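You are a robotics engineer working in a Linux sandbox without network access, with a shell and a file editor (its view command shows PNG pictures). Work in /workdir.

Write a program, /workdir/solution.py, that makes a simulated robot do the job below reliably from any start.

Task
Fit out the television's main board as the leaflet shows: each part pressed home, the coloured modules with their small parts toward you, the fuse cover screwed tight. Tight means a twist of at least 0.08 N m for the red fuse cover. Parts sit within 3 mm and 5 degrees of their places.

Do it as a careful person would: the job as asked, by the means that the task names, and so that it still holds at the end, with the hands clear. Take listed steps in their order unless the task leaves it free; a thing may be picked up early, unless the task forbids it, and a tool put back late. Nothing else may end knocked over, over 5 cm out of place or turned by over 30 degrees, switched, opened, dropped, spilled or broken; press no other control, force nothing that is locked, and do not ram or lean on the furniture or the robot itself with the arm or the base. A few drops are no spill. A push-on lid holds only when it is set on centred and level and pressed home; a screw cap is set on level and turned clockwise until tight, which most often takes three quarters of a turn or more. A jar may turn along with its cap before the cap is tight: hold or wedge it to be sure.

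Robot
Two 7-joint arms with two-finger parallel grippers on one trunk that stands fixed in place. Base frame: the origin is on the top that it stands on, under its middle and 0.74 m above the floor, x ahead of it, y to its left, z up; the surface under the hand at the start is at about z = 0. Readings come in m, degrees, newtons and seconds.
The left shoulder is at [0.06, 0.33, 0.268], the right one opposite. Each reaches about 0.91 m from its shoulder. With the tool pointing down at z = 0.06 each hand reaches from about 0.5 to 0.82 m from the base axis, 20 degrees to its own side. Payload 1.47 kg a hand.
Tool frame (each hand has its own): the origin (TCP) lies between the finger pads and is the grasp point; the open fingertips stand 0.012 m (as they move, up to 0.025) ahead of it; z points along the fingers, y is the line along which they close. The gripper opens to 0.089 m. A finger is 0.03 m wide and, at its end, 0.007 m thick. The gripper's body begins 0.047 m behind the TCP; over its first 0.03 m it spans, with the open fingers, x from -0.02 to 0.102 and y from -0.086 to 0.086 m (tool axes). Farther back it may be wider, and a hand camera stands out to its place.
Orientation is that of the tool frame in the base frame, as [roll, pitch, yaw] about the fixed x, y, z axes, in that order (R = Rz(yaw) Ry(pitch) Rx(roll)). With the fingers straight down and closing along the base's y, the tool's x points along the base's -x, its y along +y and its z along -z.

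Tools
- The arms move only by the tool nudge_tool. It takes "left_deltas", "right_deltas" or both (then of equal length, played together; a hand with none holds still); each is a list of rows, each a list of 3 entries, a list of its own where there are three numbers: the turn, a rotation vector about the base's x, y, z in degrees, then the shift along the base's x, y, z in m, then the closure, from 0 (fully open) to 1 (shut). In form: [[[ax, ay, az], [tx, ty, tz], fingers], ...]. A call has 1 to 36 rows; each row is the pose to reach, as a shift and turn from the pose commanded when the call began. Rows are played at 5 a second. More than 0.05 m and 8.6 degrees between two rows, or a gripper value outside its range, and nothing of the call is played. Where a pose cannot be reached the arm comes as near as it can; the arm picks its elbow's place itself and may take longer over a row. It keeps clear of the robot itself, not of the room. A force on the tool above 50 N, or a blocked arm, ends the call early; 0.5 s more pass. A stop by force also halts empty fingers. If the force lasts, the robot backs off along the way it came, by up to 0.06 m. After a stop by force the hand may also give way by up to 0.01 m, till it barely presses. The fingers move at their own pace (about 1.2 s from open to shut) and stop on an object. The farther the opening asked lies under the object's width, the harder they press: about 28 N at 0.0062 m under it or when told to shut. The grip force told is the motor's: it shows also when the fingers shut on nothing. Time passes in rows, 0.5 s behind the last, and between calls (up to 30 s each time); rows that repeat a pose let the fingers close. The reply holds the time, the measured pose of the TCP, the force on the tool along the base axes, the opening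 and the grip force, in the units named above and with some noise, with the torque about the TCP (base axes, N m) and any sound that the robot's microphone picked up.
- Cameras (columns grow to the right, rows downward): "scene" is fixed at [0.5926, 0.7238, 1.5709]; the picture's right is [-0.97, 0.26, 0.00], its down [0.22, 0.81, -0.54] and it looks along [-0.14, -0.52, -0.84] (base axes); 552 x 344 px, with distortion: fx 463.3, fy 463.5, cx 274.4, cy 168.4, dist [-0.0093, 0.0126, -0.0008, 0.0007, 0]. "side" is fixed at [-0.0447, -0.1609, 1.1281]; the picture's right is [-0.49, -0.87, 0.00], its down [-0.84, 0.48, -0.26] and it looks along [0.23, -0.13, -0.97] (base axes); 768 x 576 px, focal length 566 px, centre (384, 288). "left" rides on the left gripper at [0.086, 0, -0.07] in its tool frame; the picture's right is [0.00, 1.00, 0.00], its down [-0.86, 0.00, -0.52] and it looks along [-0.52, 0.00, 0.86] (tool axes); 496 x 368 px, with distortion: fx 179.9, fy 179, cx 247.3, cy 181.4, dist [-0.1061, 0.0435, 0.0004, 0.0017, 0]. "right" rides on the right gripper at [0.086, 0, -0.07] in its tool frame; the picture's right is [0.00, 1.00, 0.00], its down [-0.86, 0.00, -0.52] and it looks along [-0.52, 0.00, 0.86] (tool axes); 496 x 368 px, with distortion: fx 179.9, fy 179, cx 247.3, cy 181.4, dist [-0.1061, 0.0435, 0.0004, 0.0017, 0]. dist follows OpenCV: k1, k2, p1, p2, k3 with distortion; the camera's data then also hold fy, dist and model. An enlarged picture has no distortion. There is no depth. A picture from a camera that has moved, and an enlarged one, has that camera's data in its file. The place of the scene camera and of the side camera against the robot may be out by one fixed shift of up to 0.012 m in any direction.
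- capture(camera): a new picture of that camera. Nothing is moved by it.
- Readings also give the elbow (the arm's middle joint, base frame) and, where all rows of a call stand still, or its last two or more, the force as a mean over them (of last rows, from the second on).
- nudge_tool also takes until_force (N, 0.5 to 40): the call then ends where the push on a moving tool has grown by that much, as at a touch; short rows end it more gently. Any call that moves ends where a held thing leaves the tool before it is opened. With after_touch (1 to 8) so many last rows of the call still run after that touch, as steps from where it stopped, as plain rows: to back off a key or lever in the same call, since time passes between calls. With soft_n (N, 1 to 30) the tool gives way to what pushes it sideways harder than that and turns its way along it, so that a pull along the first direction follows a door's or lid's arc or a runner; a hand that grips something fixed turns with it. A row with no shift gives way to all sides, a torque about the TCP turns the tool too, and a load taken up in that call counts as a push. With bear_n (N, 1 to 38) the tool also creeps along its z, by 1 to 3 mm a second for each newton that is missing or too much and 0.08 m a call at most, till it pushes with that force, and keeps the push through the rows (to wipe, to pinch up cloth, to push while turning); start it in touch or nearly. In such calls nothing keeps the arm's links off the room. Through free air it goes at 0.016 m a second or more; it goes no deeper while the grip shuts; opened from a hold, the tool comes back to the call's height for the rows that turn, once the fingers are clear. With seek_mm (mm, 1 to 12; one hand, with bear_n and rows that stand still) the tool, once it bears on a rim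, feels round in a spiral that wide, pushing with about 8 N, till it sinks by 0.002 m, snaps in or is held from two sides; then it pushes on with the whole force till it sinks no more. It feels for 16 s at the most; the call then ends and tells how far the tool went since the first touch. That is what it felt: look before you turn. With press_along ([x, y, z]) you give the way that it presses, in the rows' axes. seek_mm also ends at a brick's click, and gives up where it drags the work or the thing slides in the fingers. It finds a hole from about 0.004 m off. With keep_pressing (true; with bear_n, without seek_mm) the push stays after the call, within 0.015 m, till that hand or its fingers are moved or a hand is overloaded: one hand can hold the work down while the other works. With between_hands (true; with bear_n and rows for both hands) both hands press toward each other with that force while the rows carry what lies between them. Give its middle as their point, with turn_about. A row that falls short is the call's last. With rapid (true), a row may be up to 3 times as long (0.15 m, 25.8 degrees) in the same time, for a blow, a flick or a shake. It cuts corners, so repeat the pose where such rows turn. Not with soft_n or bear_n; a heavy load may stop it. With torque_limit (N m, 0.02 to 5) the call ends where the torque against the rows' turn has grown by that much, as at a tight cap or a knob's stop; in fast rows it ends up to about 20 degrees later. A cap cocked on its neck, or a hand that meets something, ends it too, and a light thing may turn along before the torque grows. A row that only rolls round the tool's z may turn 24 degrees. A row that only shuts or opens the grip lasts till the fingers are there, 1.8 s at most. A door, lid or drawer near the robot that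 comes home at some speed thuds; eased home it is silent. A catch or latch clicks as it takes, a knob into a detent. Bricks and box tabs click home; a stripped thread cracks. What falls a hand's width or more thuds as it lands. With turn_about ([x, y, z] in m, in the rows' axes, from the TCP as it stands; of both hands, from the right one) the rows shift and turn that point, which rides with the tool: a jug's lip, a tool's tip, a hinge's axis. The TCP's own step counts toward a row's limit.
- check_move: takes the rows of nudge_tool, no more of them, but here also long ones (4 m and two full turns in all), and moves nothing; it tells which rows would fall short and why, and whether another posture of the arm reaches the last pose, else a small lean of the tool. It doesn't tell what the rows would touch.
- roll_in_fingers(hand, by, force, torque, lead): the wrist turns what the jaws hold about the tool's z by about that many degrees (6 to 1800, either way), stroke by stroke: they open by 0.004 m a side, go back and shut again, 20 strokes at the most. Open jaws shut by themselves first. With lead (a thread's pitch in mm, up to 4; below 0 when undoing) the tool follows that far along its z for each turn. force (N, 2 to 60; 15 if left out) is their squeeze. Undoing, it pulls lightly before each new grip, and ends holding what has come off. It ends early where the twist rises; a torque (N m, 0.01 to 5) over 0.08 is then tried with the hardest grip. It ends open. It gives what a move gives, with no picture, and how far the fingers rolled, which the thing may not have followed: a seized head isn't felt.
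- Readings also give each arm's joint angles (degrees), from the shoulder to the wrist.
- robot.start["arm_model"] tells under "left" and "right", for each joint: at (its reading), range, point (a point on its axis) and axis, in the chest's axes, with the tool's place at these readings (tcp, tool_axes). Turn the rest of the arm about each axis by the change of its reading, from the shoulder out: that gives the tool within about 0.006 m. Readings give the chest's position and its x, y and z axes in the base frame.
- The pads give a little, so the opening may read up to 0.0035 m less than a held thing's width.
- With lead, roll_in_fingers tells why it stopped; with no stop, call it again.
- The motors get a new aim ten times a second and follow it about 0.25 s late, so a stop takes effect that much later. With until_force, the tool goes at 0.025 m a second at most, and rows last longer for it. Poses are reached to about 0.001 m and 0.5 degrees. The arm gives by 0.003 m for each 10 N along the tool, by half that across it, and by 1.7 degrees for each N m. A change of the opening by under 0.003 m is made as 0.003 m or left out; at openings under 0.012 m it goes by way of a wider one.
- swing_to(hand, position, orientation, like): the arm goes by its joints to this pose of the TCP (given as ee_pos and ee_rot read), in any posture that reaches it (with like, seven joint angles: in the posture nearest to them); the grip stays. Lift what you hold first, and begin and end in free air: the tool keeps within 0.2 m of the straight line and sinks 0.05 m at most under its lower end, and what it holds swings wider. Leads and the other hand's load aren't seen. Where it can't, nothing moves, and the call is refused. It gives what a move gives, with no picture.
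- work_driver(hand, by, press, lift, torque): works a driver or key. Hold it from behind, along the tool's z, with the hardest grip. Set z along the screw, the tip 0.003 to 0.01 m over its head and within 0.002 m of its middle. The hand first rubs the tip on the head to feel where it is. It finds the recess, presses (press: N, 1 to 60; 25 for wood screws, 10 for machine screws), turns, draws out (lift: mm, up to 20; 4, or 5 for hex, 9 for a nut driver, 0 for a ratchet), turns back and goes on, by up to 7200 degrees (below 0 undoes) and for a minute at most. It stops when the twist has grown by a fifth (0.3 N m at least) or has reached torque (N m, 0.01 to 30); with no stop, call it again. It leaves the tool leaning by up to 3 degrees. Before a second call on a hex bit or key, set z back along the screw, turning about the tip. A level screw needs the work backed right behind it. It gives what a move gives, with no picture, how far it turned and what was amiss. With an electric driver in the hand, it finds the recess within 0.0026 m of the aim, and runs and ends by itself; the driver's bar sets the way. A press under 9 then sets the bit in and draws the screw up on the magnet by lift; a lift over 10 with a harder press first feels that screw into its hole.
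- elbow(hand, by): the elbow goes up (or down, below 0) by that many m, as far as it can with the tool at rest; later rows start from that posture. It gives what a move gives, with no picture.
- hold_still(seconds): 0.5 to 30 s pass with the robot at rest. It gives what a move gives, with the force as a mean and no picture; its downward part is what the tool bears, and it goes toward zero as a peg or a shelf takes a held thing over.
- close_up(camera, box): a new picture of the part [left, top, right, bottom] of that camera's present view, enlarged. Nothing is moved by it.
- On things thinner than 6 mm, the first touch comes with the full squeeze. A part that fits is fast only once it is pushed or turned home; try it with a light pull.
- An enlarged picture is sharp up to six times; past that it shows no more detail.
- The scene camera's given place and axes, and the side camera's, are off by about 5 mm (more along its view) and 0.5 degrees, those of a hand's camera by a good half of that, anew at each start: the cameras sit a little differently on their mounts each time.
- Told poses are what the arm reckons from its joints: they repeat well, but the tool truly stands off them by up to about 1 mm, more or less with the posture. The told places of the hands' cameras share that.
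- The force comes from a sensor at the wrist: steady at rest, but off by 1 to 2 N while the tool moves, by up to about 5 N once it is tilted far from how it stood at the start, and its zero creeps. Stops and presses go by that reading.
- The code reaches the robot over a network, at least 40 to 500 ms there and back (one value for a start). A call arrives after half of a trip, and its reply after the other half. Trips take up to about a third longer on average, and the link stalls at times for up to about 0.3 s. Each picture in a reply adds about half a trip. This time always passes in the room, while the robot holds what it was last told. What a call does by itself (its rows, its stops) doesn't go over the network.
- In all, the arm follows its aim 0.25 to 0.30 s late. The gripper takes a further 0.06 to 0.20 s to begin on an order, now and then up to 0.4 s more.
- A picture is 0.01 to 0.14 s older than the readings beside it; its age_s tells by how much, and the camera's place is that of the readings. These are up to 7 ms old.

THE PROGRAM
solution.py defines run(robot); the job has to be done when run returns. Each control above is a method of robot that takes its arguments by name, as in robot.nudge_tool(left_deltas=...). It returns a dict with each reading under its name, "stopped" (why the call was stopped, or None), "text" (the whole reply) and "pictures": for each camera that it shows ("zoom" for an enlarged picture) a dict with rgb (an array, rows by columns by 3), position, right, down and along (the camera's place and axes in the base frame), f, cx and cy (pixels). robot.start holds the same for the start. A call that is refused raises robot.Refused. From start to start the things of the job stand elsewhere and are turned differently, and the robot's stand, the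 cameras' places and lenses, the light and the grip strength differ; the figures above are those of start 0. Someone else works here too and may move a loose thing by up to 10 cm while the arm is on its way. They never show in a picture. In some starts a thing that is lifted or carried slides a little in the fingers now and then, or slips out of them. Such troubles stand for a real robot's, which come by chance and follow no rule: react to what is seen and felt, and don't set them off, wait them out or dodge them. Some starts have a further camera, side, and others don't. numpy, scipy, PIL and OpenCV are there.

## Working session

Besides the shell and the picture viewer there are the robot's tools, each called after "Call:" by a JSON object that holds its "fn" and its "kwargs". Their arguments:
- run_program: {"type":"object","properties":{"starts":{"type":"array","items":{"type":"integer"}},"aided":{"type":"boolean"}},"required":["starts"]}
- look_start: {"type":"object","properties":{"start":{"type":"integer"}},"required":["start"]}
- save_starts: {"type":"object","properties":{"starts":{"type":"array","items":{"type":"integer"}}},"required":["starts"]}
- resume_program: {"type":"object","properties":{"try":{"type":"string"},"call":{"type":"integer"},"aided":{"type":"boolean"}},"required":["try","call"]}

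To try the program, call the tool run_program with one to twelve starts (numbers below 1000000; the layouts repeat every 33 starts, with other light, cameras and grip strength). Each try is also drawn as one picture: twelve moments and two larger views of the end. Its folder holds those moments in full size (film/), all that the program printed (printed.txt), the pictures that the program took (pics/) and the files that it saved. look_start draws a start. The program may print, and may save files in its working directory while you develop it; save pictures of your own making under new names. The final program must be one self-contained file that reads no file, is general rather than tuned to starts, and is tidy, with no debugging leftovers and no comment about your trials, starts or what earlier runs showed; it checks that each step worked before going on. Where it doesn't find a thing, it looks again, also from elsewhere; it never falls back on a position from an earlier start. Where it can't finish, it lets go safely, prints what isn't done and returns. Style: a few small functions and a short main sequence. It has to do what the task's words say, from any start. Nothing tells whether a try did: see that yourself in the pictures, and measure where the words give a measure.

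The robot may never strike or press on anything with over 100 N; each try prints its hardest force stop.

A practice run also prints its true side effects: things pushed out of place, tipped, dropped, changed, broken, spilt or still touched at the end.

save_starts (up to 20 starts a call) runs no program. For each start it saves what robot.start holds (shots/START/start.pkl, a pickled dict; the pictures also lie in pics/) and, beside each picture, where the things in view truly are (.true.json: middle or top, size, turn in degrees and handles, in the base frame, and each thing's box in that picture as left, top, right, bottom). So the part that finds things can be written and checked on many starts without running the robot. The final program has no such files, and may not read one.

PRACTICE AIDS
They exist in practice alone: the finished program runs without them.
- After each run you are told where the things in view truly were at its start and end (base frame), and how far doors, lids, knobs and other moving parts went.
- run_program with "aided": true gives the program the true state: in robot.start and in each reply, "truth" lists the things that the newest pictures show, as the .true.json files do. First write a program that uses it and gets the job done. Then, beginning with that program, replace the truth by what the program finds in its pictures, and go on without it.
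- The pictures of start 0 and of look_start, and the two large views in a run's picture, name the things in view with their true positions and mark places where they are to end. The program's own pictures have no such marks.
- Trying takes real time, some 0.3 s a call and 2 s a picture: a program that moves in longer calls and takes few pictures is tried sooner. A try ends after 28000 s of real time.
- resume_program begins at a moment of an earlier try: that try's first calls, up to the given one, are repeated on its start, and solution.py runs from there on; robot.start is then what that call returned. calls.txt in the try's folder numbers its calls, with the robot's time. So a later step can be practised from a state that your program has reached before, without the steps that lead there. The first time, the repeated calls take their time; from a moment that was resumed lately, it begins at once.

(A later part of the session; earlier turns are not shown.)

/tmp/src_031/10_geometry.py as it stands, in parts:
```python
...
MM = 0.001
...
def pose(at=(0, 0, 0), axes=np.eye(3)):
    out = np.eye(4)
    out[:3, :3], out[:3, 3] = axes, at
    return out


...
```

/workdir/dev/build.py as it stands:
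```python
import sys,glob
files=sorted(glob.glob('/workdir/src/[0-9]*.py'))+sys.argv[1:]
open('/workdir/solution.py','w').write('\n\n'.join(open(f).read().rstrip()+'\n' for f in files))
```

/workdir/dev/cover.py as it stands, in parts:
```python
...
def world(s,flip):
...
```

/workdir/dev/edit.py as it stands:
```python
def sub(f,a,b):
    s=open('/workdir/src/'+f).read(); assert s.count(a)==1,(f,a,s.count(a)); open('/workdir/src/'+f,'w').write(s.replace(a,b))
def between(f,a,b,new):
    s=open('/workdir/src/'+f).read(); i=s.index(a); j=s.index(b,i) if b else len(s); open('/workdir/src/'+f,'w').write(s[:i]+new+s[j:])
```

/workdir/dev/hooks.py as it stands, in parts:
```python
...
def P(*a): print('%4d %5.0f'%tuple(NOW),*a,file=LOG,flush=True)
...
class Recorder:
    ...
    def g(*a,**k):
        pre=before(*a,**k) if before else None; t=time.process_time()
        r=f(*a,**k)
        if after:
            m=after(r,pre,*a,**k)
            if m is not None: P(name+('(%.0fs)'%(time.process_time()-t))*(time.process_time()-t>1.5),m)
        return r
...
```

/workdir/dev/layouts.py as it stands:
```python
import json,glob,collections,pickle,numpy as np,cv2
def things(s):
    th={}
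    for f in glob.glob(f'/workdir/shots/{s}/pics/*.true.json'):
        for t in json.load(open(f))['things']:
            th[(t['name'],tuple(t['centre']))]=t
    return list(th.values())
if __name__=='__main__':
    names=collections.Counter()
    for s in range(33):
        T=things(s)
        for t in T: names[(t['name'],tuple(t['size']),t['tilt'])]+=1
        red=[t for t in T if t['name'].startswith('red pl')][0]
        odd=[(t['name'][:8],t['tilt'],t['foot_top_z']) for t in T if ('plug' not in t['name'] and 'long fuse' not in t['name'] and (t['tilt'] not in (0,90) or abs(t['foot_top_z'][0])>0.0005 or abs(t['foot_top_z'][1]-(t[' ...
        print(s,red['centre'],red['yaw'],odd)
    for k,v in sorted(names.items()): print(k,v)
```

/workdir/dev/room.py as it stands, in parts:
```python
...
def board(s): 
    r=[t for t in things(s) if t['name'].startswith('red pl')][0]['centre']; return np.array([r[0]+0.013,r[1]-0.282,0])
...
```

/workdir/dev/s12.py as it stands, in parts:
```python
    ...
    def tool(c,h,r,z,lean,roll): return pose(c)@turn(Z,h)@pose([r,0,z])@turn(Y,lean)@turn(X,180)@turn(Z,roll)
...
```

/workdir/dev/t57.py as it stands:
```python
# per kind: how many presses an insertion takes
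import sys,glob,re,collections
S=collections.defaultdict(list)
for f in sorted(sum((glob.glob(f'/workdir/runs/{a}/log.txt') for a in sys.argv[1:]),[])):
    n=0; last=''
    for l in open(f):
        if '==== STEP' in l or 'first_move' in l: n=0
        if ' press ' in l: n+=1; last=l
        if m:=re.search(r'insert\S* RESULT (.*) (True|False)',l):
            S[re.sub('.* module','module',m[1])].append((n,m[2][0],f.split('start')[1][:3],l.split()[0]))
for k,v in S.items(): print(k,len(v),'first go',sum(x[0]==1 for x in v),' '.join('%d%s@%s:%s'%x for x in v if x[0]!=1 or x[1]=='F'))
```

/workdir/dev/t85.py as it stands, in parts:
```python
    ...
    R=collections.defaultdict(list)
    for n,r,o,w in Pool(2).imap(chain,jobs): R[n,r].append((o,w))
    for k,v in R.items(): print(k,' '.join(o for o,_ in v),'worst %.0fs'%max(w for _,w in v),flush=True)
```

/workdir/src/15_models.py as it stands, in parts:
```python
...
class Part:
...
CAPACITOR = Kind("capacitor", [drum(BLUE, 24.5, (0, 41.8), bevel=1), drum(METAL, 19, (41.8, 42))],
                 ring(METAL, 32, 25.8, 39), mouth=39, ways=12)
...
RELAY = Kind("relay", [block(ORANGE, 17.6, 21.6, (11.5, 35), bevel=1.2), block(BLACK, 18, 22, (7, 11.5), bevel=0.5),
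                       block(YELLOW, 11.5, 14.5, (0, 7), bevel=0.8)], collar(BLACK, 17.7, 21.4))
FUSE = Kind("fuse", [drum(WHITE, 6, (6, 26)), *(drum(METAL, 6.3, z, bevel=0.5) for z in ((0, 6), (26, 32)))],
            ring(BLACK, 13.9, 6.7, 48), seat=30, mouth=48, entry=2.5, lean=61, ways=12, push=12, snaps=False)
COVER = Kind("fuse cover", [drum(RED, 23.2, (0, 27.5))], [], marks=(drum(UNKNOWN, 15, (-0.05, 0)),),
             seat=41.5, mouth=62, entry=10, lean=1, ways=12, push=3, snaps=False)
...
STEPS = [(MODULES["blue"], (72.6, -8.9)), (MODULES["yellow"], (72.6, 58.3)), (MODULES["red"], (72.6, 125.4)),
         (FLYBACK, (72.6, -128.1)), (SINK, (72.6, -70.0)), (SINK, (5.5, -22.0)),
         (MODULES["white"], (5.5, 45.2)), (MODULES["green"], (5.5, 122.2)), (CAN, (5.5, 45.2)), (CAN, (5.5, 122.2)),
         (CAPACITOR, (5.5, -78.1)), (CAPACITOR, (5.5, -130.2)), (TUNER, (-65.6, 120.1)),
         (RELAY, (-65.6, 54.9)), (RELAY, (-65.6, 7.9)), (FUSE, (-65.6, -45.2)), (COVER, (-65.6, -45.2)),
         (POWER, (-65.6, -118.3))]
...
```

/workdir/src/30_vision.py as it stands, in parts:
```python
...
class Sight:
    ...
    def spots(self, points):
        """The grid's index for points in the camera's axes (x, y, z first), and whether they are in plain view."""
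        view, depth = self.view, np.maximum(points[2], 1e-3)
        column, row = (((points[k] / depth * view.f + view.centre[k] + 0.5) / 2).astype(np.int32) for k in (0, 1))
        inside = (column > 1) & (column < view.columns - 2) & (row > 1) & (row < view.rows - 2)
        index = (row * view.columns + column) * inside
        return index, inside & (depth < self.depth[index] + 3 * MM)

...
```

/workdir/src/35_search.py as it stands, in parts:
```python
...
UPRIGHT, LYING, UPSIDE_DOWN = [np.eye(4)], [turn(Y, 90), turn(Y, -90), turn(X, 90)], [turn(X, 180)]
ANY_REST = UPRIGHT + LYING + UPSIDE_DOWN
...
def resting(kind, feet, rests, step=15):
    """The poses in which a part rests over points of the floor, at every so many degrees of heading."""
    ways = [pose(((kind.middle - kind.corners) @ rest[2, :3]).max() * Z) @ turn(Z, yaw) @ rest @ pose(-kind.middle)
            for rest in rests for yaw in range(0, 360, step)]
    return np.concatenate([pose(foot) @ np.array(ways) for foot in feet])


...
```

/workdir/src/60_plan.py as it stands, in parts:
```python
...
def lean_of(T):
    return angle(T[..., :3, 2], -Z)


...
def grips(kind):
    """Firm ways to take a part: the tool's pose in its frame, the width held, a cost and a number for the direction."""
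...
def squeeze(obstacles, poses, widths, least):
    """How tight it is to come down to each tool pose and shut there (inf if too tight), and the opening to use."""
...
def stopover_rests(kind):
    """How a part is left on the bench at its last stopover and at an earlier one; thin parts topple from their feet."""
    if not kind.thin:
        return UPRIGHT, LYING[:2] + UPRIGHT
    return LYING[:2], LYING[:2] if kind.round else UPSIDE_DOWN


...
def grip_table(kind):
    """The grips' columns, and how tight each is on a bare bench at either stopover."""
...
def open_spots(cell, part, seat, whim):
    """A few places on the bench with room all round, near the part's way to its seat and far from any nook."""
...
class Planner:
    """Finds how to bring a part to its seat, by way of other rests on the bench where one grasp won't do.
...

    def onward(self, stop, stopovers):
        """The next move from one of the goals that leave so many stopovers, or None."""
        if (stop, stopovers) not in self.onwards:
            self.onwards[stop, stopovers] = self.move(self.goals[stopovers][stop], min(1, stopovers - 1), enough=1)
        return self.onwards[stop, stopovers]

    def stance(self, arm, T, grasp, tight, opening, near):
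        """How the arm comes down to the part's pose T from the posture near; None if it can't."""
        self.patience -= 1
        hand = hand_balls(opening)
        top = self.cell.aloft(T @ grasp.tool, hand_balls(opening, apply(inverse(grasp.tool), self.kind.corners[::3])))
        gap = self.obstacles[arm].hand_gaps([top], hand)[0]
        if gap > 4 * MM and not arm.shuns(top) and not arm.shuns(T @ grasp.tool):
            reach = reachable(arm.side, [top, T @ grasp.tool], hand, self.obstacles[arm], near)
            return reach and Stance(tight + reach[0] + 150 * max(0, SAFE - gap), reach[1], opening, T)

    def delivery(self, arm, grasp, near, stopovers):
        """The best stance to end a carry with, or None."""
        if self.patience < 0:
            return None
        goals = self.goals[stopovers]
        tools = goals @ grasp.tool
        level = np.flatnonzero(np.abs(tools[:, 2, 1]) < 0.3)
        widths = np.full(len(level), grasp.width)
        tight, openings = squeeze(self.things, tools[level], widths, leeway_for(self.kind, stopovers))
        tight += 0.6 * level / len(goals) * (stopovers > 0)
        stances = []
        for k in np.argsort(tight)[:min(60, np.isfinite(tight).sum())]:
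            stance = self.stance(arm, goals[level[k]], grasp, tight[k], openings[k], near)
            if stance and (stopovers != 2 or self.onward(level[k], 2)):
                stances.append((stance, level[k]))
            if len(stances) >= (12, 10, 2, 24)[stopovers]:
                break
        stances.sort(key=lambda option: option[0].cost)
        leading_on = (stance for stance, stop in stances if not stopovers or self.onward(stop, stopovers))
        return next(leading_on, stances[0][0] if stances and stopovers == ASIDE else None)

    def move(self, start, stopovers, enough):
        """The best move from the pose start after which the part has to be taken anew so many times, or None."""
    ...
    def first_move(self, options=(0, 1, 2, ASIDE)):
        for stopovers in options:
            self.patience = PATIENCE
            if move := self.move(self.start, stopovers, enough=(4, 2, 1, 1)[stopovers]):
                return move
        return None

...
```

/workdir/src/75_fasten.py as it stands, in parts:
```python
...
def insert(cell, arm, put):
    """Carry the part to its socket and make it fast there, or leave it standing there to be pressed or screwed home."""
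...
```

```bash
cd /workdir && export OMP_NUM_THREADS=1 OPENBLAS_NUM_THREADS=1 && cat > dev/t86.py <<'EOF'
from cover import *
import core
step,rest=int(sys.argv[1]),int(sys.argv[2]); rng=np.random.default_rng(int(sys.argv[3]))
dl=Planner.delivery; DEPTH=[0]
def delivery(s,arm,g,near,st):
    DEPTH[0]+=1; p=s.patience; n=len(s.onwards); r=dl(s,arm,g,near,st); DEPTH[0]-=1
    if not DEPTH[0] and st==2: print('   delivery',arm.side,st,'lean %.0f'%lean_of(s.start@g.tool),'tool z',(g.tool[:3,2]*100).round(),'y',(g.tool[:3,1]*100).round(),'x',(g.tool[:3,0]*100).round(),bool(r),'used',p-s.patience,'onwards',len(s.onwards)-n,sum(bool(v) for v in s.onwards.values()))
    return r
Planner.delivery=delivery
for _ in range(int(sys.argv[4])):
    s=int(rng.integers(33)); cell=world(s,0)
    for kind,at in STEPS[:step+1]:
        seat=cell.board@pose(np.r_[at,kind.seat]*MM); part=next((p for p in cell.parts if p.kind is kind and not p.home),None)
        if part is None: part=Part(kind,seat); cell.parts.append(part)
        part.pose,part.home=seat,True
    part.home=False; spots=list(open_spots(cell,part,seat,1)); part.pose=resting(kind,[spots[rng.integers(8)]],[ANY_REST[rest]],1)[rng.integers(360)]
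    print(s,(part.middle*1e3).round(),'board',(cell.board[:3,3]*1e3).round()); P=Planner(cell,part,seat,0); t=time.time(); m=P.first_move([2]); print('  ->',bool(m),P.patience,'%.0fs'%(time.time()-t))
EOF
python3 dev/t86.py 16 4 0 5 & python3 dev/t86.py 13 4 0 8 > /tmp/b.txt; wait; echo; cat /tmp/b.txt
```

```text
28 [ 470. -440.   14.] board [360. -40.   0.]
   delivery right 2 lean 30 tool z [50.  0. 87.] y [  -0. -100.    0.] x [-87.   0.  50.] True used 172 onwards 24 2
  -> True 2324 2s
8 [170. -40.  14.] board [ 360. -140.    0.]
  -> False 2500 0s
2 [170.  20.  14.] board [360.  60.   0.]
   delivery right 2 lean 30 tool z [-50.   0.  87.] y [  0. 100.   0.] x [87.  0. 50.] False used 84 onwards 16 0
   delivery left 2 lean 30 tool z [50.  0. 87.] y [  -0. -100.    0.] x [-87.   0.  50.] False used 84 onwards 16 0
  -> False 2328 1s
26 [170. 200.  14.] board [360. -40.   0.]
  -> False 2498 0s
16 [190. 200.  14.] board [360.  60.   0.]
  -> False 2498 0s

28 [ 490. -460.   18.] board [360. -40.   0.]
   delivery right 2 lean 30 tool z [50.  0. 87.] y [  -0. -100.    0.] x [-87.   0.  50.] True used 97 onwards 4 3
  -> True 2389 1s
8 [ 170. -140.   18.] board [ 360. -140.    0.]
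   delivery left 2 lean 45 tool z [-71.   0.  71.] y [  -0. -100.   -0.] x [-71.   0. -71.] True used 129 onwards 5 4
  -> True 2361 1s
2 [170. 100.  18.] board [360.  60.   0.]
   delivery right 2 lean 30 tool z [-50.   0.  87.] y [  0. 100.   0.] x [87.  0. 50.] True used 211 onwards 10 4
  -> True 2281 2s
26 [190. 260.  18.] board [360. -40.   0.]
   delivery left 2 lean 30 tool z [-50.   0.  87.] y [  0. 100.   0.] x [87.  0. 50.] True used 181 onwards 8 4
  -> True 2311 2s
16 [190. 320.  18.] board [360.  60.   0.]
   delivery left 2 lean 30 tool z [-50.   0.  87.] y [  0. 100.   0.] x [87.  0. 50.] True used 301 onwards 19 4
  -> True 2193 2s
24 [510. 340.  18.] board [360.  60.   0.]
   delivery left 2 lean 30 tool z [50.  0. 87.] y [  -0. -100.    0.] x [-87.   0.  50.] True used 136 onwards 8 4
  -> True 2351 1s
18 [510.  60.  18.] board [360.  60.   0.]
   delivery right 2 lean 30 tool z [50.  0. 87.] y [  -0. -100.    0.] x [-87.   0.  50.] True used 177 onwards 8 4
  -> True 2314 2s
26 [ 190. -280.   18.] board [360. -40.   0.]
   delivery right 2 lean 30 tool z [-50.   0.  87.] y [  0. 100.   0.] x [87.  0. 50.] True used 203 onwards 16 2
  -> True 2293 1s
```

```bash
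cd /workdir && export OMP_NUM_THREADS=1 OPENBLAS_NUM_THREADS=1 && python3 - <<'EOF'
import sys; sys.path.insert(0,'dev')
from edit import *
between('60_plan.py','    def onward(self','    def stance(','''    def onward(self, stop, stopovers):
        """Whether the part can be moved on from one of the goals that leave so many stopovers."""
        if (stop, stopovers) not in self.onwards:
            start = self.goals[stopovers][stop]
            self.onwards[stop, stopovers] = any(self.move(start, fewer, enough=1) for fewer in range(stopovers))
        return self.onwards[stop, stopovers]

''')
sub('60_plan.py','''    if not kind.thin:
        return UPRIGHT, LYING[:2] + UPRIGHT
    return LYING[:2], LYING[:2] if kind.round else UPSIDE_DOWN
''','''    lying = list(LYING[0] @ kind.spins) if kind.round else LYING[:2]
    if not kind.thin:
        return UPRIGHT, lying + UPRIGHT
    return lying, lying if kind.round else UPSIDE_DOWN
''')
EOF
python3 - <<'EOF'
import sys; sys.path.insert(0,'dev')
from core import *
for k in (FUSE,COVER,CAPACITOR,RELAY):
    t=time.time(); g=grip_table(k); print(k.name,len(g[0]),[int(np.isfinite(x).sum()) for x in g[4]],'%.1fs'%(time.time()-t))
EOF
timeout 550 python3 dev/t85.py '[(13,3,12),(13,4,16),(17,3,8),(17,4,8),(10,4,8),(16,4,12),(16,1,8),(15,1,8),(15,0,4),(10,1,6)]'
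```

```text
fuse 5366 [628, 628] 1.7s
fuse cover 4752 [804, 2172] 1.5s
capacitor 4896 [1356, 3052] 2.0s
relay 2112 [456, 666] 0.4s
```

```bash
cd /workdir && export OMP_NUM_THREADS=1 OPENBLAS_NUM_THREADS=1 && sed -i "s/R\[n,r\].append((o,w))/R[n,r].append((o,w)); w>9 and print(n,r,o,'%.0fs'%w,flush=True)/" dev/t85.py && timeout 250 python3 dev/t85.py '[(13,3,12),(13,4,16),(17,3,8),(17,4,8)]'; timeout 300 python3 dev/t85.py '[(10,4,2),(16,4,2),(16,1,2),(15,1,2),(15,0,2),(10,1,2)]'
```

```text
('relay', 3) 10 10 310 10 10 310 10 10 10 10 10 310 worst 5s
('relay', 4) 3210 210 3210 210 210 210 210 210 210 3210 210 210 210 210 210 210 worst 6s
('power transformer', 3) 210 10 10 10 210 210 10 10 worst 2s
('power transformer', 4) 210 210 210 210 210 210 3210 210 worst 5s
capacitor 4 210 23s
capacitor 4 210 22s
fuse cover 4 333333 31s
fuse 1 10 14s
fuse 1 10 13s
fuse 0 0 13s
fuse 0 0 15s
capacitor 1 210 21s
capacitor 1 10 22s
('capacitor', 4) 210 210 worst 23s
('fuse cover', 4) 210 333333 worst 31s
('fuse cover', 1) 210 10 worst 6s
('fuse', 1) 10 10 worst 14s
('fuse', 0) 0 0 worst 15s
('capacitor', 1) 210 10 worst 22s
```

```bash
cd /workdir && export OMP_NUM_THREADS=1 OPENBLAS_NUM_THREADS=1 && timeout 400 python3 dev/t86.py 16 4 0 6 | cut -c1-170
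```

```text
28 [ 470. -440.   14.] board [360. -40.   0.]
   delivery right 2 lean 30 tool z [ 43. -25.  87.] y [-50. -87.   0.] x [-75.  43.  50.] True used 170 onwards 24 2
  -> True 2308 2s
8 [190. -40.  14.] board [ 360. -140.    0.]
   delivery right 2 lean 30 tool z [-25.  43.  87.] y [87. 50.  0.] x [ 43. -75.  50.] True used 136 onwards 17 3
  -> True 2352 1s
2 [170.  20.  14.] board [360.  60.   0.]
   delivery right 2 lean 30 tool z [-50.   0.  87.] y [  0. 100.   0.] x [87.  0. 50.] False used 84 onwards 16 0
   delivery left 2 lean 30 tool z [ 43. -25.  87.] y [-50. -87.   0.] x [-75.  43.  50.] False used 84 onwards 16 0
   delivery right 2 lean 30 tool z [-43.  25.  87.] y [50. 87.  0.] x [ 75. -43.  50.] False used 84 onwards 16 0
   delivery left 2 lean 30 tool z [50.  0. 87.] y [  -0. -100.    0.] x [-87.   0.  50.] False used 84 onwards 16 0
   delivery right 2 lean 30 tool z [-25.  43.  87.] y [87. 50.  0.] x [ 43. -75.  50.] False used 84 onwards 16 0
  -> False 2070 3s
26 [190. 220.  14.] board [360. -40.   0.]
   delivery left 2 lean 30 tool z [-43.  25.  87.] y [50. 87.  0.] x [ 75. -43.  50.] False used 94 onwards 22 0
   delivery right 2 lean 30 tool z [-43.  25.  87.] y [50. 87.  0.] x [ 75. -43.  50.] False used 64 onwards 3 0
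   delivery right 2 lean 30 tool z [-25.  43.  87.] y [87. 50.  0.] x [ 43. -75.  50.] False used 80 onwards 11 0
   delivery left 2 lean 30 tool z [-25.  43.  87.] y [87. 50.  0.] x [ 43. -75.  50.] False used 78 onwards 14 0
   delivery left 2 lean 30 tool z [-25. -43.  87.] y [-87.  50.   0.] x [43. 75. 50.] False used 94 onwards 22 0
   delivery right 2 lean 30 tool z [ -0. -50.  87.] y [-100.    0.    0.] x [ 0. 87. 50.] False used 80 onwards 11 0
   delivery right 2 lean 30 tool z [ 0. 50. 87.] y [100.  -0.   0.] x [ -0. -87.  50.] False used 80 onwards 11 0
   delivery left 2 lean 30 tool z [ -0. -50.  87.] y [-100.    0.    0.] x [ 0. 87. 50.] False used 78 onwards 14 0
  -> False 1835 5s
16 [170. 200.  14.] board [360.  60.   0.]
   delivery left 2 lean 30 tool z [-25. -43.  87.] y [-87.  50.   0.] x [43. 75. 50.] False used 86 onwards 20 0
   delivery left 2 lean 30 tool z [ -0. -50.  87.] y [-100.    0.    0.] x [ 0. 87. 50.] False used 86 onwards 20 0
   delivery right 2 lean 30 tool z [-25.  43.  87.] y [87. 50.  0.] x [ 43. -75.  50.] False used 78 onwards 12 0
   delivery right 2 lean 30 tool z [ 25. -43.  87.] y [-87. -50.   0.] x [-43.  75.  50.] False used 78 onwards 12 0
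   delivery right 2 lean 30 tool z [ -0. -50.  87.] y [-100.    0.    0.] x [ 0. 87. 50.] False used 68 onwards 4 0
   delivery left 2 lean 30 tool z [ 25. -43.  87.] y [-87. -50.   0.] x [-43.  75.  50.] False used 76 onwards 12 0
   delivery right 2 lean 30 tool z [-25. -43.  87.] y [-87.  50.   0.] x [43. 75. 50.] False used 68 onwards 4 0
   delivery right 2 lean 30 tool z [ 0. 50. 87.] y [100.  -0.   0.] x [ -0. -87.  50.] False used 78 onwards 12 0
  -> False 1866 5s
24 [210.   0.  14.] board [360.  60.   0.]
   delivery right 2 lean 30 tool z [ 25. -43.  87.] y [-87. -50.   0.] x [-43.  75.  50.] False used 86 onwards 17 0
   delivery right 2 lean 30 tool z [ -0. -50.  87.] y [-100.    0.    0.] x [ 0. 87. 50.] False used 86 onwards 17 0
   delivery left 2 lean 30 tool z [-25.  43.  87.] y [87. 50.  0.] x [ 43. -75.  50.] False used 86 onwards 16 0
   delivery left 2 lean 30 tool z [-43.  25.  87.] y [50. 87.  0.] x [ 75. -43.  50.] False used 86 onwards 16 0
   delivery right 2 lean 30 tool z [-25. -43.  87.] y [-87.  50.   0.] x [43. 75. 50.] False used 86 onwards 17 0
  -> False 2060 3s
```

```bash
cd /workdir && export OMP_NUM_THREADS=1 OPENBLAS_NUM_THREADS=1 && cat > dev/t87.py <<'EOF'
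from cover import *
import core
cell=world(2,0)
for kind,at in STEPS[:17]:
    seat=cell.board@pose(np.r_[at,kind.seat]*MM); part=next((p for p in cell.parts if p.kind is kind and not p.home),None)
    if part is None: part=Part(kind,seat); cell.parts.append(part)
    part.pose,part.home=seat,True
part.home=False; part.pose=resting(kind,[[.17,.02,0]],UPSIDE_DOWN,360)[0]
P=Planner(cell,part,seat,0); G=P.goals[2]; n=len(G)//14
tools,widths,costs,directions=P.grips[1]; ok=np.isfinite(costs)
for sp in range(14):
    line=''
    for h in range(12):
        P.patience=2500; T=G[sp*n+h]
        t,_=squeeze(P.things,T@tools[ok],widths[ok],2*MM)
        line+=' %2d%s'%(np.isfinite(t).sum(),'+' if P.move(T,1,1) else '-')
    print((G[sp*n][:3,3]*1e3).round(),line,sorted(set(lean_of(T@tools[ok])[np.isfinite(t)].round())))
EOF
python3 dev/t87.py
```

```text
[156.  20.  12.]   0-  0-  2-  2-  2-  0-  0-  0-  0-  2-  0-  0- []
[156. -60.  12.]   0-  0-  2+  2+  0-  0-  0-  2-  2-  2-  2+  0- []
[156. 100.  12.]   0-  0-  0-  2-  2-  2-  0-  0-  0-  2+  2+  0- []
[ 156. -140.   12.]   0-  0-  2+  2+  0-  0-  2-  2-  2-  2-  2-  2+ [np.float64(60.0)]
[156. 180.  12.]   0-  0-  2+  2-  2-  2-  2-  2-  0-  2+  2+  0- []
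[ 176. -220.   12.]   2+  2+  0-  2+  2-  2-  2-  0-  2-  2-  2+  2+ [np.float64(60.0)]
[176. 280.  12.]   0-  2+  2+  2-  2-  0-  0-  2-  2-  2+  0-  0- []
[ 176. -300.   12.]   2+  2+  2-  2+  2-  2-  0-  0-  2-  2-  2-  2+ [np.float64(60.0)]
[176. 360.  12.]   2+  2+  2+  2+  2-  2-  0-  0-  2-  2-  0-  2+ [np.float64(60.0)]
[ 456. -340.   12.]   2+  2+  2-  2+  2+  2+  2+  0-  0-  0-  2-  2- [np.float64(60.0)]
[ 196. -420.   12.]   2+  2+  2+  2-  2-  2-  2-  0-  0-  0-  0-  0- []
[ 276. -440.   12.]   0-  2+  2+  1-  2-  2-  2-  0-  0-  0-  0-  0- []
[ 456. -260.   12.]   2+  0-  2-  0-  2-  2+  2+  2-  2-  2-  2-  2+ [np.float64(60.0)]
[ 516. -380.   12.]   2-  2-  2-  2+  2+  2+  0-  0-  0-  0-  0-  2- [np.float64(60.0)]
```

```bash
cd /workdir && export OMP_NUM_THREADS=1 OPENBLAS_NUM_THREADS=1 && python3 - <<'EOF'
import sys; sys.path.insert(0,'dev')
from edit import *
sub('60_plan.py','''[:min(60, np.isfinite(tight).sum())]:''','''[:min(60 * max(1, stopovers), np.isfinite(tight).sum())]:''')
EOF
sed -i 's/w>9 and print/len(o)>3 and print/' dev/t85.py; timeout 578 python3 dev/t85.py '[(16,4,20),(16,1,12),(13,4,12),(13,3,12)]'
```

```text
fuse cover 4 333333 38s
relay 4 3210 6s
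relay 4 3210 4s
('fuse cover', 4) 210 210 210 210 210 210 333333 210 210 210 210 210 210 210 210 210 210 210 210 210 worst 38s
('fuse cover', 1) 210 210 210 10 10 210 210 210 210 210 210 210 worst 9s
('relay', 4) 210 210 210 210 210 210 210 3210 210 210 3210 210 worst 6s
('relay', 3) 10 10 310 10 310 10 10 10 310 310 310 10 worst 4s
```

```bash
cd /workdir && export OMP_NUM_THREADS=1 OPENBLAS_NUM_THREADS=1 && python3 dev/build.py dev/hooks.py && awk 'length>120' src/*.py; diff <(cat src/*.py | grep -v '^$') <(grep -v '^$' dev/final_034.py) | head -120; cat dev/sum.sh
```

```text
6d5
< from copy import copy
420,421d418
< def elbow_heights(side, joints):
<     return links(side, joints)[:, 3, 2] @ np.r_[ELBOW, 1]
423c420
<     """Postures with the elbow up and the hand before the robot, scattered by so many degrees round the way."""
---
>     """Postures with the hand before the robot, scattered by so many degrees round the way and above it."""
428,429c425
<     ahead = (links(side, nodes)[:, 7] @ TOOL)[:, 0, 3] > 0.15
<     return nodes[ahead & (nodes[:, 1] > -55) & (elbow_heights(side, nodes) > 0.38)]
---
>     return nodes[(nodes[:, 1] > -55) & ((links(side, nodes)[:, 7] @ TOOL)[:, 0, 3] > 0.15)]
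476c472
<     elbows = elbow_heights(side, rows[-1])
---
>     elbows = links(side, rows[-1])[:, 3, 2] @ np.r_[ELBOW, 1]
553,558d548
<     def shifted(self, by):
<         """The same sight, taken to be from a slightly different place."""
<         other = copy(self)
<         other.view = copy(self.view)
<         other.view.pose = pose(by) @ self.view.pose
<         return other
753,760d742
< def reconciled(kind, guesses, sights):
<     """The sights, shifted so that their lines of sight to a part meet; each posture puts a camera a little out."""
<     places = [apply(pinpoint(kind, guesses, [sight])[0], kind.middle) for sight in sights]
<     lines = [unit(place - sight.view.eye) for place, sight in zip(places, sights)]
<     across = np.array([np.eye(3) - np.outer(line, line) for line in lines])
<     meeting = np.linalg.lstsq(across.sum(0), np.einsum("nij,nj->i", across, places), rcond=0.01)[0]
<     shifts = np.clip(np.einsum("nij,nj->ni", across, meeting - places), -2.5 * MM, 2.5 * MM)
<     return [sight.shifted(by) for sight, by in zip(sights, shifts)]
793,797d774
<     else:
<         guesses = np.concatenate([T[None], starts[kind]])
<         agreed = reconciled(kind, guesses, sights)
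<         if (fit := pinpoint(kind, guesses, agreed))[1] > WELL_SEEN + 0.05:
<             (T, support), sights = fit, agreed
1281d1257
<     lying = list(LYING[0] @ kind.spins) if kind.round else LYING[:2]
1283,1284c1259,1260
<         return UPRIGHT, lying + UPRIGHT
<     return lying, lying if kind.round else UPSIDE_DOWN
---
>         return UPRIGHT, LYING[:2] + UPRIGHT
>     return LYING[:2], LYING[:2] if kind.round else UPSIDE_DOWN
1329c1305
<         """Whether the part can be moved on from one of the goals that leave so many stopovers."""
---
>         """The next move from one of the goals that leave so many stopovers, or None."""
1331,1332c1307
<             start = self.goals[stopovers][stop]
<             self.onwards[stop, stopovers] = any(self.move(start, fewer, enough=1) for fewer in range(stopovers))
---
>             self.onwards[stop, stopovers] = self.move(self.goals[stopovers][stop], stopovers - 1, enough=1)
1354c1329
<         for k in np.argsort(tight)[:min(60 * max(1, stopovers), np.isfinite(tight).sum())]:
---
>         for k in np.argsort(tight)[:min(60, np.isfinite(tight).sum())]:
1358c1333
<             if len(stances) >= (12, 10, 2, 24)[stopovers]:
---
>             if len(stances) >= (12, 10, 2, 6)[stopovers]:
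1361,1362c1336
<         leading_on = (stance for stance, stop in stances if not stopovers or self.onward(stop, stopovers))
<         return next(leading_on, stances[0][0] if stances and stopovers == ASIDE else None)
---
>         return next((stance for stance, stop in stances if stopovers != 1 or self.onward(stop, 1)), None)
1386c1360
<             if move := self.move(self.start, stopovers, enough=(4, 2, 1, 1)[stopovers]):
---
>             if move := self.move(self.start, stopovers, enough=(4, 2, 1, 2)[stopovers]):
#!/bin/bash
for d in runs/$1_*; do echo "== ${d: -3} $(grep 'tighten' $d/log.txt | tail -1 | awk '{print $NF}') $(grep END $d/log.txt | awk '{print $2,$5}')"; grep -E 'SETBACK|RESULT.*False|fingertips|NONE|REFUSED|Traceback|   \. ' $d/log.txt | grep -v 'fuse cover False\|roll_in\|left the tool' | sed 's/  */ /g' | cut -c1-130 | head -${2:-12}; done; python3 dev/t57.py "$1*" | grep -v cover; python3 dev/t61.py "$1*"
```

Call:
{"fn": "run_program", "kwargs": {"starts": [504,497,505,506,507,508,509,510]}}

```text
start 504: the program ran to its end; ended at 3307 s after 1898 calls; force stops 1, the hardest at 50 N; side effects: none; picture: runs/040_start504/film.png
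truly, at the start (base frame, m): copper shield can middle [0.394, 0.371, 0.027], turned -27.0 degrees; copper shield can middle [0.387, 0.502, 0.027], turned -118.0 degrees; red plug-in module middle [0.247, 0.342, 0.032], turned -90.0 degrees; yellow plug-in module middle [0.187, 0.428, 0.032], turned -90.0 degrees; blue plug-in module middle [0.307, 0.428, 0.032], turned -90.0 degrees; green plug-in module middle [0.307, 0.342, 0.032], turned -90.0 degrees; white plug-in module middle [0.247, 0.428, 0.032], turned -90.0 degrees; tuner module middle [0.256, 0.515, 0.009], turned 167.0 degrees; orange relay middle [0.225, -0.268, 0.015], turned 122.0 degrees; orange relay middle [0.218, -0.141, 0.009], turned 47.0 degrees; flyback transformer middle [0.397, 0.096, 0.016], turned 72.0 degrees; power transformer middle [0.381, -0.297, 0.018], turned 36.0 degrees; smoothing capacitor middle [0.503, -0.339, 0.012], turned 60.0 degrees; smoothing capacitor middle [0.377, -0.162, 0.012], turned 163.0 degrees; heat sink middle [0.108, 0.063, 0.009], turned 31.0 degrees; heat sink middle [0.055, -0.14, 0.009], turned 93.0 degrees
truly, at the end (base frame, m): copper shield can middle [0.265, 0.105, 0.055], turned -90.0 degrees; copper shield can middle [0.265, 0.182, 0.055], turned -90.0 degrees; red plug-in module middle [0.332, 0.185, 0.054], turned -90.0 degrees; yellow plug-in module middle [0.332, 0.118, 0.054], turned -91.0 degrees; blue plug-in module middle [0.332, 0.051, 0.054], turned -90.0 degrees; green plug-in module middle [0.264, 0.182, 0.054], turned -91.0 degrees; white plug-in module middle [0.265, 0.105, 0.054], turned -90.0 degrees; tuner module middle [0.194, 0.18, 0.053], turned -90.0 degrees; orange relay middle [0.194, 0.068, 0.047], turned -91.0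 degrees; orange relay middle [0.194, 0.115, 0.047], turned 90.0 degrees; flyback transformer middle [0.332, -0.068, 0.059], turned -90.0 degrees; power transformer middle [0.194, -0.058, 0.052], turned 90.0 degrees; smoothing capacitor middle [0.265, -0.07, 0.049], turned 93.0 degrees; smoothing capacitor middle [0.265, -0.018, 0.049], turned 42.0 degrees; heat sink middle [0.332, -0.01, 0.045], turned 89.0 degrees; heat sink middle [0.265, 0.038, 0.045], turned 90.0 degrees

start 497: the program ran to its end; ended at 3207 s after 2000 calls; force stops 0; side effects: none; picture: runs/040_start497/film.png
truly, at the start (base frame, m): long fuse middle [0.287, -0.325, 0.022], turned -90.0 degrees; copper shield can middle [0.5, 0.511, 0.027], turned 97.0 degrees; copper shield can middle [0.131, 0.475, 0.027], turned -122.0 degrees; red plug-in module middle [0.347, 0.342, 0.032], turned -90.0 degrees; yellow plug-in module middle [0.287, 0.428, 0.032], turned -90.0 degrees; blue plug-in module middle [0.407, 0.428, 0.032], turned -90.0 degrees; green plug-in module middle [0.407, 0.342, 0.032], turned -90.0 degrees; white plug-in module middle [0.347, 0.428, 0.032], turned -90.0 degrees; tuner module middle [0.406, 0.272, 0.012], turned -86.0 degrees; orange relay middle [0.131, -0.213, 0.009], turned 38.0 degrees; orange relay middle [0.666, -0.209, 0.009], turned 136.0 degrees; flyback transformer middle [0.353, -0.177, 0.022], turned -105.0 degrees; power transformer middle [0.399, -0.428, 0.018], turned -68.0 degrees; smoothing capacitor middle [0.505, -0.127, 0.012], turned 19.0 degrees; smoothing capacitor middle [0.422, -0.245, 0.013], turned 131.0 degrees; heat sink middle [0.483, -0.049, 0.009], turned 165.0 degrees
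truly, at the end (base frame, m): long fuse middle [0.294, 0.015, 0.046], turned -57.0 degrees; copper shield can middle [0.365, 0.105, 0.055], turned 90.0 degrees; copper shield can middle [0.365, 0.182, 0.055], turned -90.0 degrees; red plug-in module middle [0.432, 0.185, 0.054], turned -90.0 degrees; yellow plug-in module middle [0.432, 0.118, 0.054], turned -90.0 degrees; blue plug-in module middle [0.432, 0.051, 0.054], turned -90.0 degrees; green plug-in module middle [0.365, 0.182, 0.054], turned -90.0 degrees; white plug-in module middle [0.365, 0.106, 0.054], turned -90.0 degrees; tuner module middle [0.294, 0.18, 0.053], turned 90.0 degrees; orange relay middle [0.294, 0.115, 0.047], turned -90.0 degrees; orange relay middle [0.294, 0.068, 0.047], turned -90.0 degrees; flyback transformer middle [0.432, -0.068, 0.059], turned 90.0 degrees; power transformer middle [0.294, -0.058, 0.052], turned 90.0 degrees; smoothing capacitor middle [0.365, -0.018, 0.049], turned 38.0 degrees; smoothing capacitor middle [0.365, -0.07, 0.049], turned 71.0 degrees; heat sink middle [0.432, -0.01, 0.045], turned -90.0 degrees

start 505: the program ran to its end; ended at 3002 s after 1739 calls; force stops 2, the hardest at 50 N; side effects: none; picture: runs/040_start505/film.png
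truly, at the start (base frame, m): long fuse middle [0.287, -0.525, 0.022], turned -90.0 degrees; copper shield can middle [0.519, 0.222, 0.027], turned -69.0 degrees; copper shield can middle [0.153, 0.017, 0.027], turned 3.0 degrees; red plug-in module middle [0.347, 0.142, 0.032], turned -90.0 degrees; yellow plug-in module middle [0.287, 0.228, 0.032], turned -90.0 degrees; blue plug-in module middle [0.407, 0.228, 0.032], turned -90.0 degrees; green plug-in module middle [0.407, 0.142, 0.032], turned -90.0 degrees; white plug-in module middle [0.347, 0.228, 0.032], turned -90.0 degrees; tuner module middle [0.185, -0.21, 0.009], turned 79.0 degrees; orange relay middle [0.427, -0.342, 0.009], turned 177.0 degrees; orange relay middle [0.311, -0.616, 0.009], turned -92.0 degrees; flyback transformer middle [0.463, -0.512, 0.016], turned -148.0 degrees; power transformer middle [0.507, -0.276, 0.018], turned 44.0 degrees; smoothing capacitor middle [0.212, -0.312, 0.012], turned 155.0 degrees; smoothing capacitor middle [0.575, -0.454, 0.012], turned -31.0 degrees; heat sink middle [0.48, -0.379, 0.009], turned 156.0 degrees
truly, at the end (base frame, m): long fuse middle [0.294, -0.185, 0.046], turned -32.0 degrees; copper shield can middle [0.365, -0.018, 0.055], turned -90.0 degrees; copper shield can middle [0.365, -0.095, 0.055], turned 90.0 degrees; red plug-in module middle [0.432, -0.015, 0.054], turned -90.0 degrees; yellow plug-in module middle [0.432, -0.082, 0.054], turned -90.0 degrees; blue plug-in module middle [0.432, -0.149, 0.054], turned -90.0 degrees; green plug-in module middle [0.365, -0.018, 0.054], turned -90.0 degrees; white plug-in module middle [0.365, -0.095, 0.054], turned -90.0 degrees; tuner module middle [0.294, -0.02, 0.053], turned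 89.0 degrees; orange relay middle [0.294, -0.084, 0.047], turned 90.0 degrees; orange relay middle [0.294, -0.132, 0.047], turned 90.0 degrees; flyback transformer middle [0.432, -0.268, 0.059], turned 89.0 degrees; power transformer middle [0.294, -0.258, 0.052], turned -90.0 degrees; smoothing capacitor middle [0.365, -0.218, 0.049], turned -88.0 degrees; smoothing capacitor middle [0.365, -0.27, 0.049], turned -31.0 degrees; heat sink middle [0.432, -0.21, 0.045], turned 90.0 degrees

start 506: the program ran to its end; ended at 3033 s after 1791 calls; force stops 0; side effects: none; picture: runs/040_start506/film.png
truly, at the start (base frame, m): long fuse middle [0.287, -0.325, 0.022], turned -90.0 degrees; copper shield can middle [0.134, 0.187, 0.027], turned -54.0 degrees; copper shield can middle [0.513, 0.024, 0.027], turned 156.0 degrees; red plug-in module middle [0.347, 0.342, 0.032], turned -90.0 degrees; yellow plug-in module middle [0.287, 0.428, 0.032], turned -90.0 degrees; blue plug-in module middle [0.407, 0.428, 0.032], turned -90.0 degrees; green plug-in module middle [0.407, 0.342, 0.032], turned -90.0 degrees; white plug-in module middle [0.347, 0.428, 0.032], turned -90.0 degrees; tuner module middle [0.208, 0.094, 0.009], turned 121.0 degrees; orange relay middle [0.337, -0.159, 0.009], turned 103.0 degrees; orange relay middle [0.195, -0.111, 0.009], turned 27.0 degrees; flyback transformer middle [0.256, -0.154, 0.016], turned 1.0 degrees; power transformer middle [0.197, -0.408, 0.018], turned -152.0 degrees; smoothing capacitor middle [0.584, -0.236, 0.012], turned 36.0 degrees; smoothing capacitor middle [0.22, -0.014, 0.012], turned -154.0 degrees; heat sink middle [0.463, -0.348, 0.009], turned 90.0 degrees
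truly, at the end (base frame, m): long fuse middle [0.294, 0.015, 0.046], turned -62.0 degrees; copper shield can middle [0.365, 0.183, 0.055], turned -90.0 degrees; copper shield can middle [0.365, 0.105, 0.055], turned 90.0 degrees; red plug-in module middle [0.432, 0.185, 0.054], turned -90.0 degrees; yellow plug-in module middle [0.432, 0.118, 0.054], turned -90.0 degrees; blue plug-in module middle [0.432, 0.051, 0.054], turned -90.0 degrees; green plug-in module middle [0.365, 0.182, 0.054], turned -90.0 degrees; white plug-in module middle [0.365, 0.105, 0.054], turned -90.0 degrees; tuner module middle [0.294, 0.181, 0.053], turned -89.0 degrees; orange relay middle [0.294, 0.068, 0.047], turned 90.0 degrees; orange relay middle [0.294, 0.115, 0.047], turned -90.0 degrees; flyback transformer middle [0.432, -0.068, 0.059], turned -90.0 degrees; power transformer middle [0.294, -0.058, 0.052], turned 90.0 degrees; smoothing capacitor middle [0.365, -0.07, 0.049], turned 32.0 degrees; smoothing capacitor middle [0.365, -0.018, 0.049], turned 33.0 degrees; heat sink middle [0.365, 0.038, 0.045], turned 90.0 degrees

start 507: the program ran to its end; ended at 3052 s after 1805 calls; force stops 0; side effects: none; picture: runs/040_start507/film.png
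truly, at the start (base frame, m): copper shield can middle [0.444, -0.1, 0.027], turned -49.0 degrees; copper shield can middle [0.439, 0.11, 0.027], turned 140.0 degrees; red plug-in module middle [0.297, 0.092, 0.032], turned -90.0 degrees; yellow plug-in module middle [0.237, 0.178, 0.032], turned -90.0 degrees; blue plug-in module middle [0.357, 0.178, 0.032], turned -90.0 degrees; green plug-in module middle [0.357, 0.092, 0.032], turned -90.0 degrees; white plug-in module middle [0.297, 0.178, 0.032], turned -90.0 degrees; tuner module middle [0.545, 0.16, 0.009], turned 12.0 degrees; orange relay middle [0.394, -0.45, 0.009], turned 132.0 degrees; orange relay middle [0.2, -0.392, 0.009], turned -81.0 degrees; flyback transformer middle [0.454, -0.234, 0.016], turned -59.0 degrees; power transformer middle [0.155, -0.491, 0.018], turned 142.0 degrees; smoothing capacitor middle [0.453, -0.456, 0.012], turned -89.0 degrees; smoothing capacitor middle [0.232, -0.635, 0.013], turned -85.0 degrees; heat sink middle [0.502, -0.615, 0.009], turned -176.0 degrees; heat sink middle [0.051, -0.587, 0.009], turned 146.0 degrees
truly, at the end (base frame, m): copper shield can middle [0.315, -0.145, 0.055], turned -90.0 degrees; copper shield can middle [0.315, -0.068, 0.055], turned 91.0 degrees; red plug-in module middle [0.382, -0.065, 0.054], turned -90.0 degrees; yellow plug-in module middle [0.382, -0.132, 0.054], turned -90.0 degrees; blue plug-in module middle [0.382, -0.199, 0.054], turned -90.0 degrees; green plug-in module middle [0.315, -0.068, 0.054], turned -89.0 degrees; white plug-in module middle [0.315, -0.145, 0.054], turned -90.0 degrees; tuner module middle [0.245, -0.07, 0.053], turned 90.0 degrees; orange relay middle [0.244, -0.182, 0.047], turned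 90.0 degrees; orange relay middle [0.244, -0.135, 0.047], turned -90.0 degrees; flyback transformer middle [0.382, -0.318, 0.059], turned -90.0 degrees; power transformer middle [0.244, -0.308, 0.053], turned -90.0 degrees; smoothing capacitor middle [0.315, -0.268, 0.049], turned 2.0 degrees; smoothing capacitor middle [0.315, -0.32, 0.049], turned -61.0 degrees; heat sink middle [0.382, -0.26, 0.045], turned 91.0 degrees; heat sink middle [0.315, -0.212, 0.045], turned -89.0 degrees

start 508: the program ran to its end; ended at 2921 s after 1809 calls; force stops 0; side effects: none; picture: runs/040_start508/film.png
truly, at the start (base frame, m): long fuse middle [0.287, -0.375, 0.022], turned -90.0 degrees; copper shield can middle [0.507, 0.128, 0.027], turned 151.0 degrees; copper shield can middle [0.166, 0.367, 0.027], turned -42.0 degrees; red plug-in module middle [0.347, 0.292, 0.032], turned -90.0 degrees; yellow plug-in module middle [0.287, 0.378, 0.032], turned -90.0 degrees; blue plug-in module middle [0.407, 0.378, 0.032], turned -90.0 degrees; green plug-in module middle [0.407, 0.292, 0.032], turned -90.0 degrees; white plug-in module middle [0.347, 0.378, 0.032], turned -90.0 degrees; tuner module middle [0.492, 0.358, 0.009], turned 166.0 degrees; orange relay middle [0.502, -0.12, 0.009], turned -104.0 degrees; orange relay middle [0.519, -0.184, 0.009], turned 52.0 degrees; flyback transformer middle [0.456, -0.323, 0.016], turned 94.0 degrees; power transformer middle [0.352, -0.421, 0.022], turned 34.0 degrees; smoothing capacitor middle [0.494, 0.003, 0.012], turned -39.0 degrees; smoothing capacitor middle [0.623, -0.282, 0.012], turned 2.0 degrees; heat sink middle [0.531, -0.059, 0.009], turned -81.0 degrees
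truly, at the end (base frame, m): long fuse middle [0.294, -0.035, 0.046], turned -30.0 degrees; copper shield can middle [0.365, 0.055, 0.055], turned -90.0 degrees; copper shield can middle [0.365, 0.132, 0.055], turned 90.0 degrees; red plug-in module middle [0.432, 0.135, 0.054], turned -90.0 degrees; yellow plug-in module middle [0.432, 0.068, 0.054], turned -89.0 degrees; blue plug-in module middle [0.431, 0.001, 0.054], turned -90.0 degrees; green plug-in module middle [0.365, 0.132, 0.054], turned -90.0 degrees; white plug-in module middle [0.365, 0.055, 0.054], turned -90.0 degrees; tuner module middle [0.294, 0.13, 0.053], turned 91.0 degrees; orange relay middle [0.294, 0.065, 0.047], turned 90.0 degrees; orange relay middle [0.294, 0.018, 0.047], turned -90.0 degrees; flyback transformer middle [0.432, -0.118, 0.06], turned -90.0 degrees; power transformer middle [0.294, -0.108, 0.052], turned 90.0 degrees; smoothing capacitor middle [0.365, -0.068, 0.049], turned -148.0 degrees; smoothing capacitor middle [0.365, -0.12, 0.049], turned -153.0 degrees; heat sink middle [0.432, -0.06, 0.045], turned -90.0 degrees

start 509: the program ran to its end; ended at 2953 s after 1708 calls; force stops 0; side effects: none; picture: runs/040_start509/film.png
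truly, at the start (base frame, m): long fuse middle [0.287, -0.425, 0.022], turned -90.0 degrees; copper shield can middle [0.55, 0.289, 0.027], turned 101.0 degrees; copper shield can middle [0.229, 0.209, 0.027], turned -143.0 degrees; red plug-in module middle [0.347, 0.242, 0.032], turned -90.0 degrees; yellow plug-in module middle [0.287, 0.328, 0.032], turned -90.0 degrees; blue plug-in module middle [0.407, 0.328, 0.032], turned -90.0 degrees; green plug-in module middle [0.407, 0.242, 0.032], turned -90.0 degrees; white plug-in module middle [0.347, 0.328, 0.032], turned -90.0 degrees; tuner module middle [0.507, 0.163, 0.009], turned 173.0 degrees; orange relay middle [0.543, -0.344, 0.009], turned 80.0 degrees; orange relay middle [0.2, -0.208, 0.009], turned -6.0 degrees; flyback transformer middle [0.187, -0.013, 0.016], turned 60.0 degrees; power transformer middle [0.639, -0.329, 0.018], turned 84.0 degrees; smoothing capacitor middle [0.504, -0.254, 0.012], turned 134.0 degrees; smoothing capacitor middle [0.54, -0.194, 0.012], turned -116.0 degrees; heat sink middle [0.169, -0.325, 0.009], turned -135.0 degrees
truly, at the end (base frame, m): long fuse middle [0.294, -0.085, 0.046], turned -58.0 degrees; copper shield can middle [0.365, 0.082, 0.055], turned 90.0 degrees; copper shield can middle [0.365, 0.005, 0.055], turned -90.0 degrees; red plug-in module middle [0.432, 0.085, 0.054], turned -90.0 degrees; yellow plug-in module middle [0.432, 0.018, 0.054], turned -90.0 degrees; blue plug-in module middle [0.432, -0.049, 0.054], turned -90.0 degrees; green plug-in module middle [0.365, 0.082, 0.054], turned -90.0 degrees; white plug-in module middle [0.365, 0.005, 0.054], turned -90.0 degrees; tuner module middle [0.294, 0.08, 0.053], turned -90.0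 degrees; orange relay middle [0.294, -0.032, 0.048], turned 90.0 degrees; orange relay middle [0.295, 0.015, 0.047], turned -90.0 degrees; flyback transformer middle [0.432, -0.168, 0.059], turned -90.0 degrees; power transformer middle [0.294, -0.158, 0.052], turned -90.0 degrees; smoothing capacitor middle [0.365, -0.17, 0.049], turned -91.0 degrees; smoothing capacitor middle [0.365, -0.118, 0.049], turned 30.0 degrees; heat sink middle [0.365, -0.062, 0.045], turned -90.0 degrees

start 510: the program ran to its end; ended at 2798 s after 1706 calls; force stops 0; side effects: none; picture: runs/040_start510/film.png
truly, at the start (base frame, m): copper shield can middle [0.637, 0.424, 0.027], turned 64.0 degrees; copper shield can middle [0.53, 0.516, 0.027], turned 144.0 degrees; red plug-in module middle [0.347, 0.342, 0.032], turned -90.0 degrees; yellow plug-in module middle [0.287, 0.428, 0.032], turned -90.0 degrees; blue plug-in module middle [0.407, 0.428, 0.032], turned -90.0 degrees; green plug-in module middle [0.407, 0.342, 0.032], turned -90.0 degrees; white plug-in module middle [0.347, 0.428, 0.032], turned -90.0 degrees; tuner module middle [0.314, 0.333, 0.03], turned -90.0 degrees; orange relay middle [0.135, 0.0, 0.009], turned 26.0 degrees; orange relay middle [0.154, -0.267, 0.009], turned 32.0 degrees; flyback transformer middle [0.527, -0.067, 0.016], turned 135.0 degrees; power transformer middle [0.218, 0.093, 0.018], turned 149.0 degrees; smoothing capacitor middle [0.41, -0.469, 0.012], turned -53.0 degrees; smoothing capacitor middle [0.389, -0.415, 0.012], turned 99.0 degrees; heat sink middle [0.152, -0.11, 0.009], turned 141.0 degrees; heat sink middle [0.511, 0.109, 0.009], turned 65.0 degrees
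truly, at the end (base frame, m): copper shield can middle [0.365, 0.105, 0.055], turned 90.0 degrees; copper shield can middle [0.365, 0.182, 0.055], turned 90.0 degrees; red plug-in module middle [0.432, 0.185, 0.054], turned -90.0 degrees; yellow plug-in module middle [0.432, 0.118, 0.054], turned -90.0 degrees; blue plug-in module middle [0.432, 0.051, 0.054], turned -91.0 degrees; green plug-in module middle [0.365, 0.182, 0.054], turned -90.0 degrees; white plug-in module middle [0.365, 0.105, 0.054], turned -90.0 degrees; tuner module middle [0.294, 0.181, 0.053], turned -90.0 degrees; orange relay middle [0.294, 0.115, 0.047], turned -90.0 degrees; orange relay middle [0.294, 0.068, 0.047], turned -90.0 degrees; flyback transformer middle [0.432, -0.068, 0.059], turned 90.0 degrees; power transformer middle [0.294, -0.058, 0.052], turned -90.0 degrees; smoothing capacitor middle [0.365, -0.07, 0.049], turned 91.0 degrees; smoothing capacitor middle [0.365, -0.018, 0.049], turned -3.0 degrees; heat sink middle [0.365, 0.038, 0.045], turned -90.0 degrees; heat sink middle [0.432, -0.01, 0.045], turned 90.0 degrees
```

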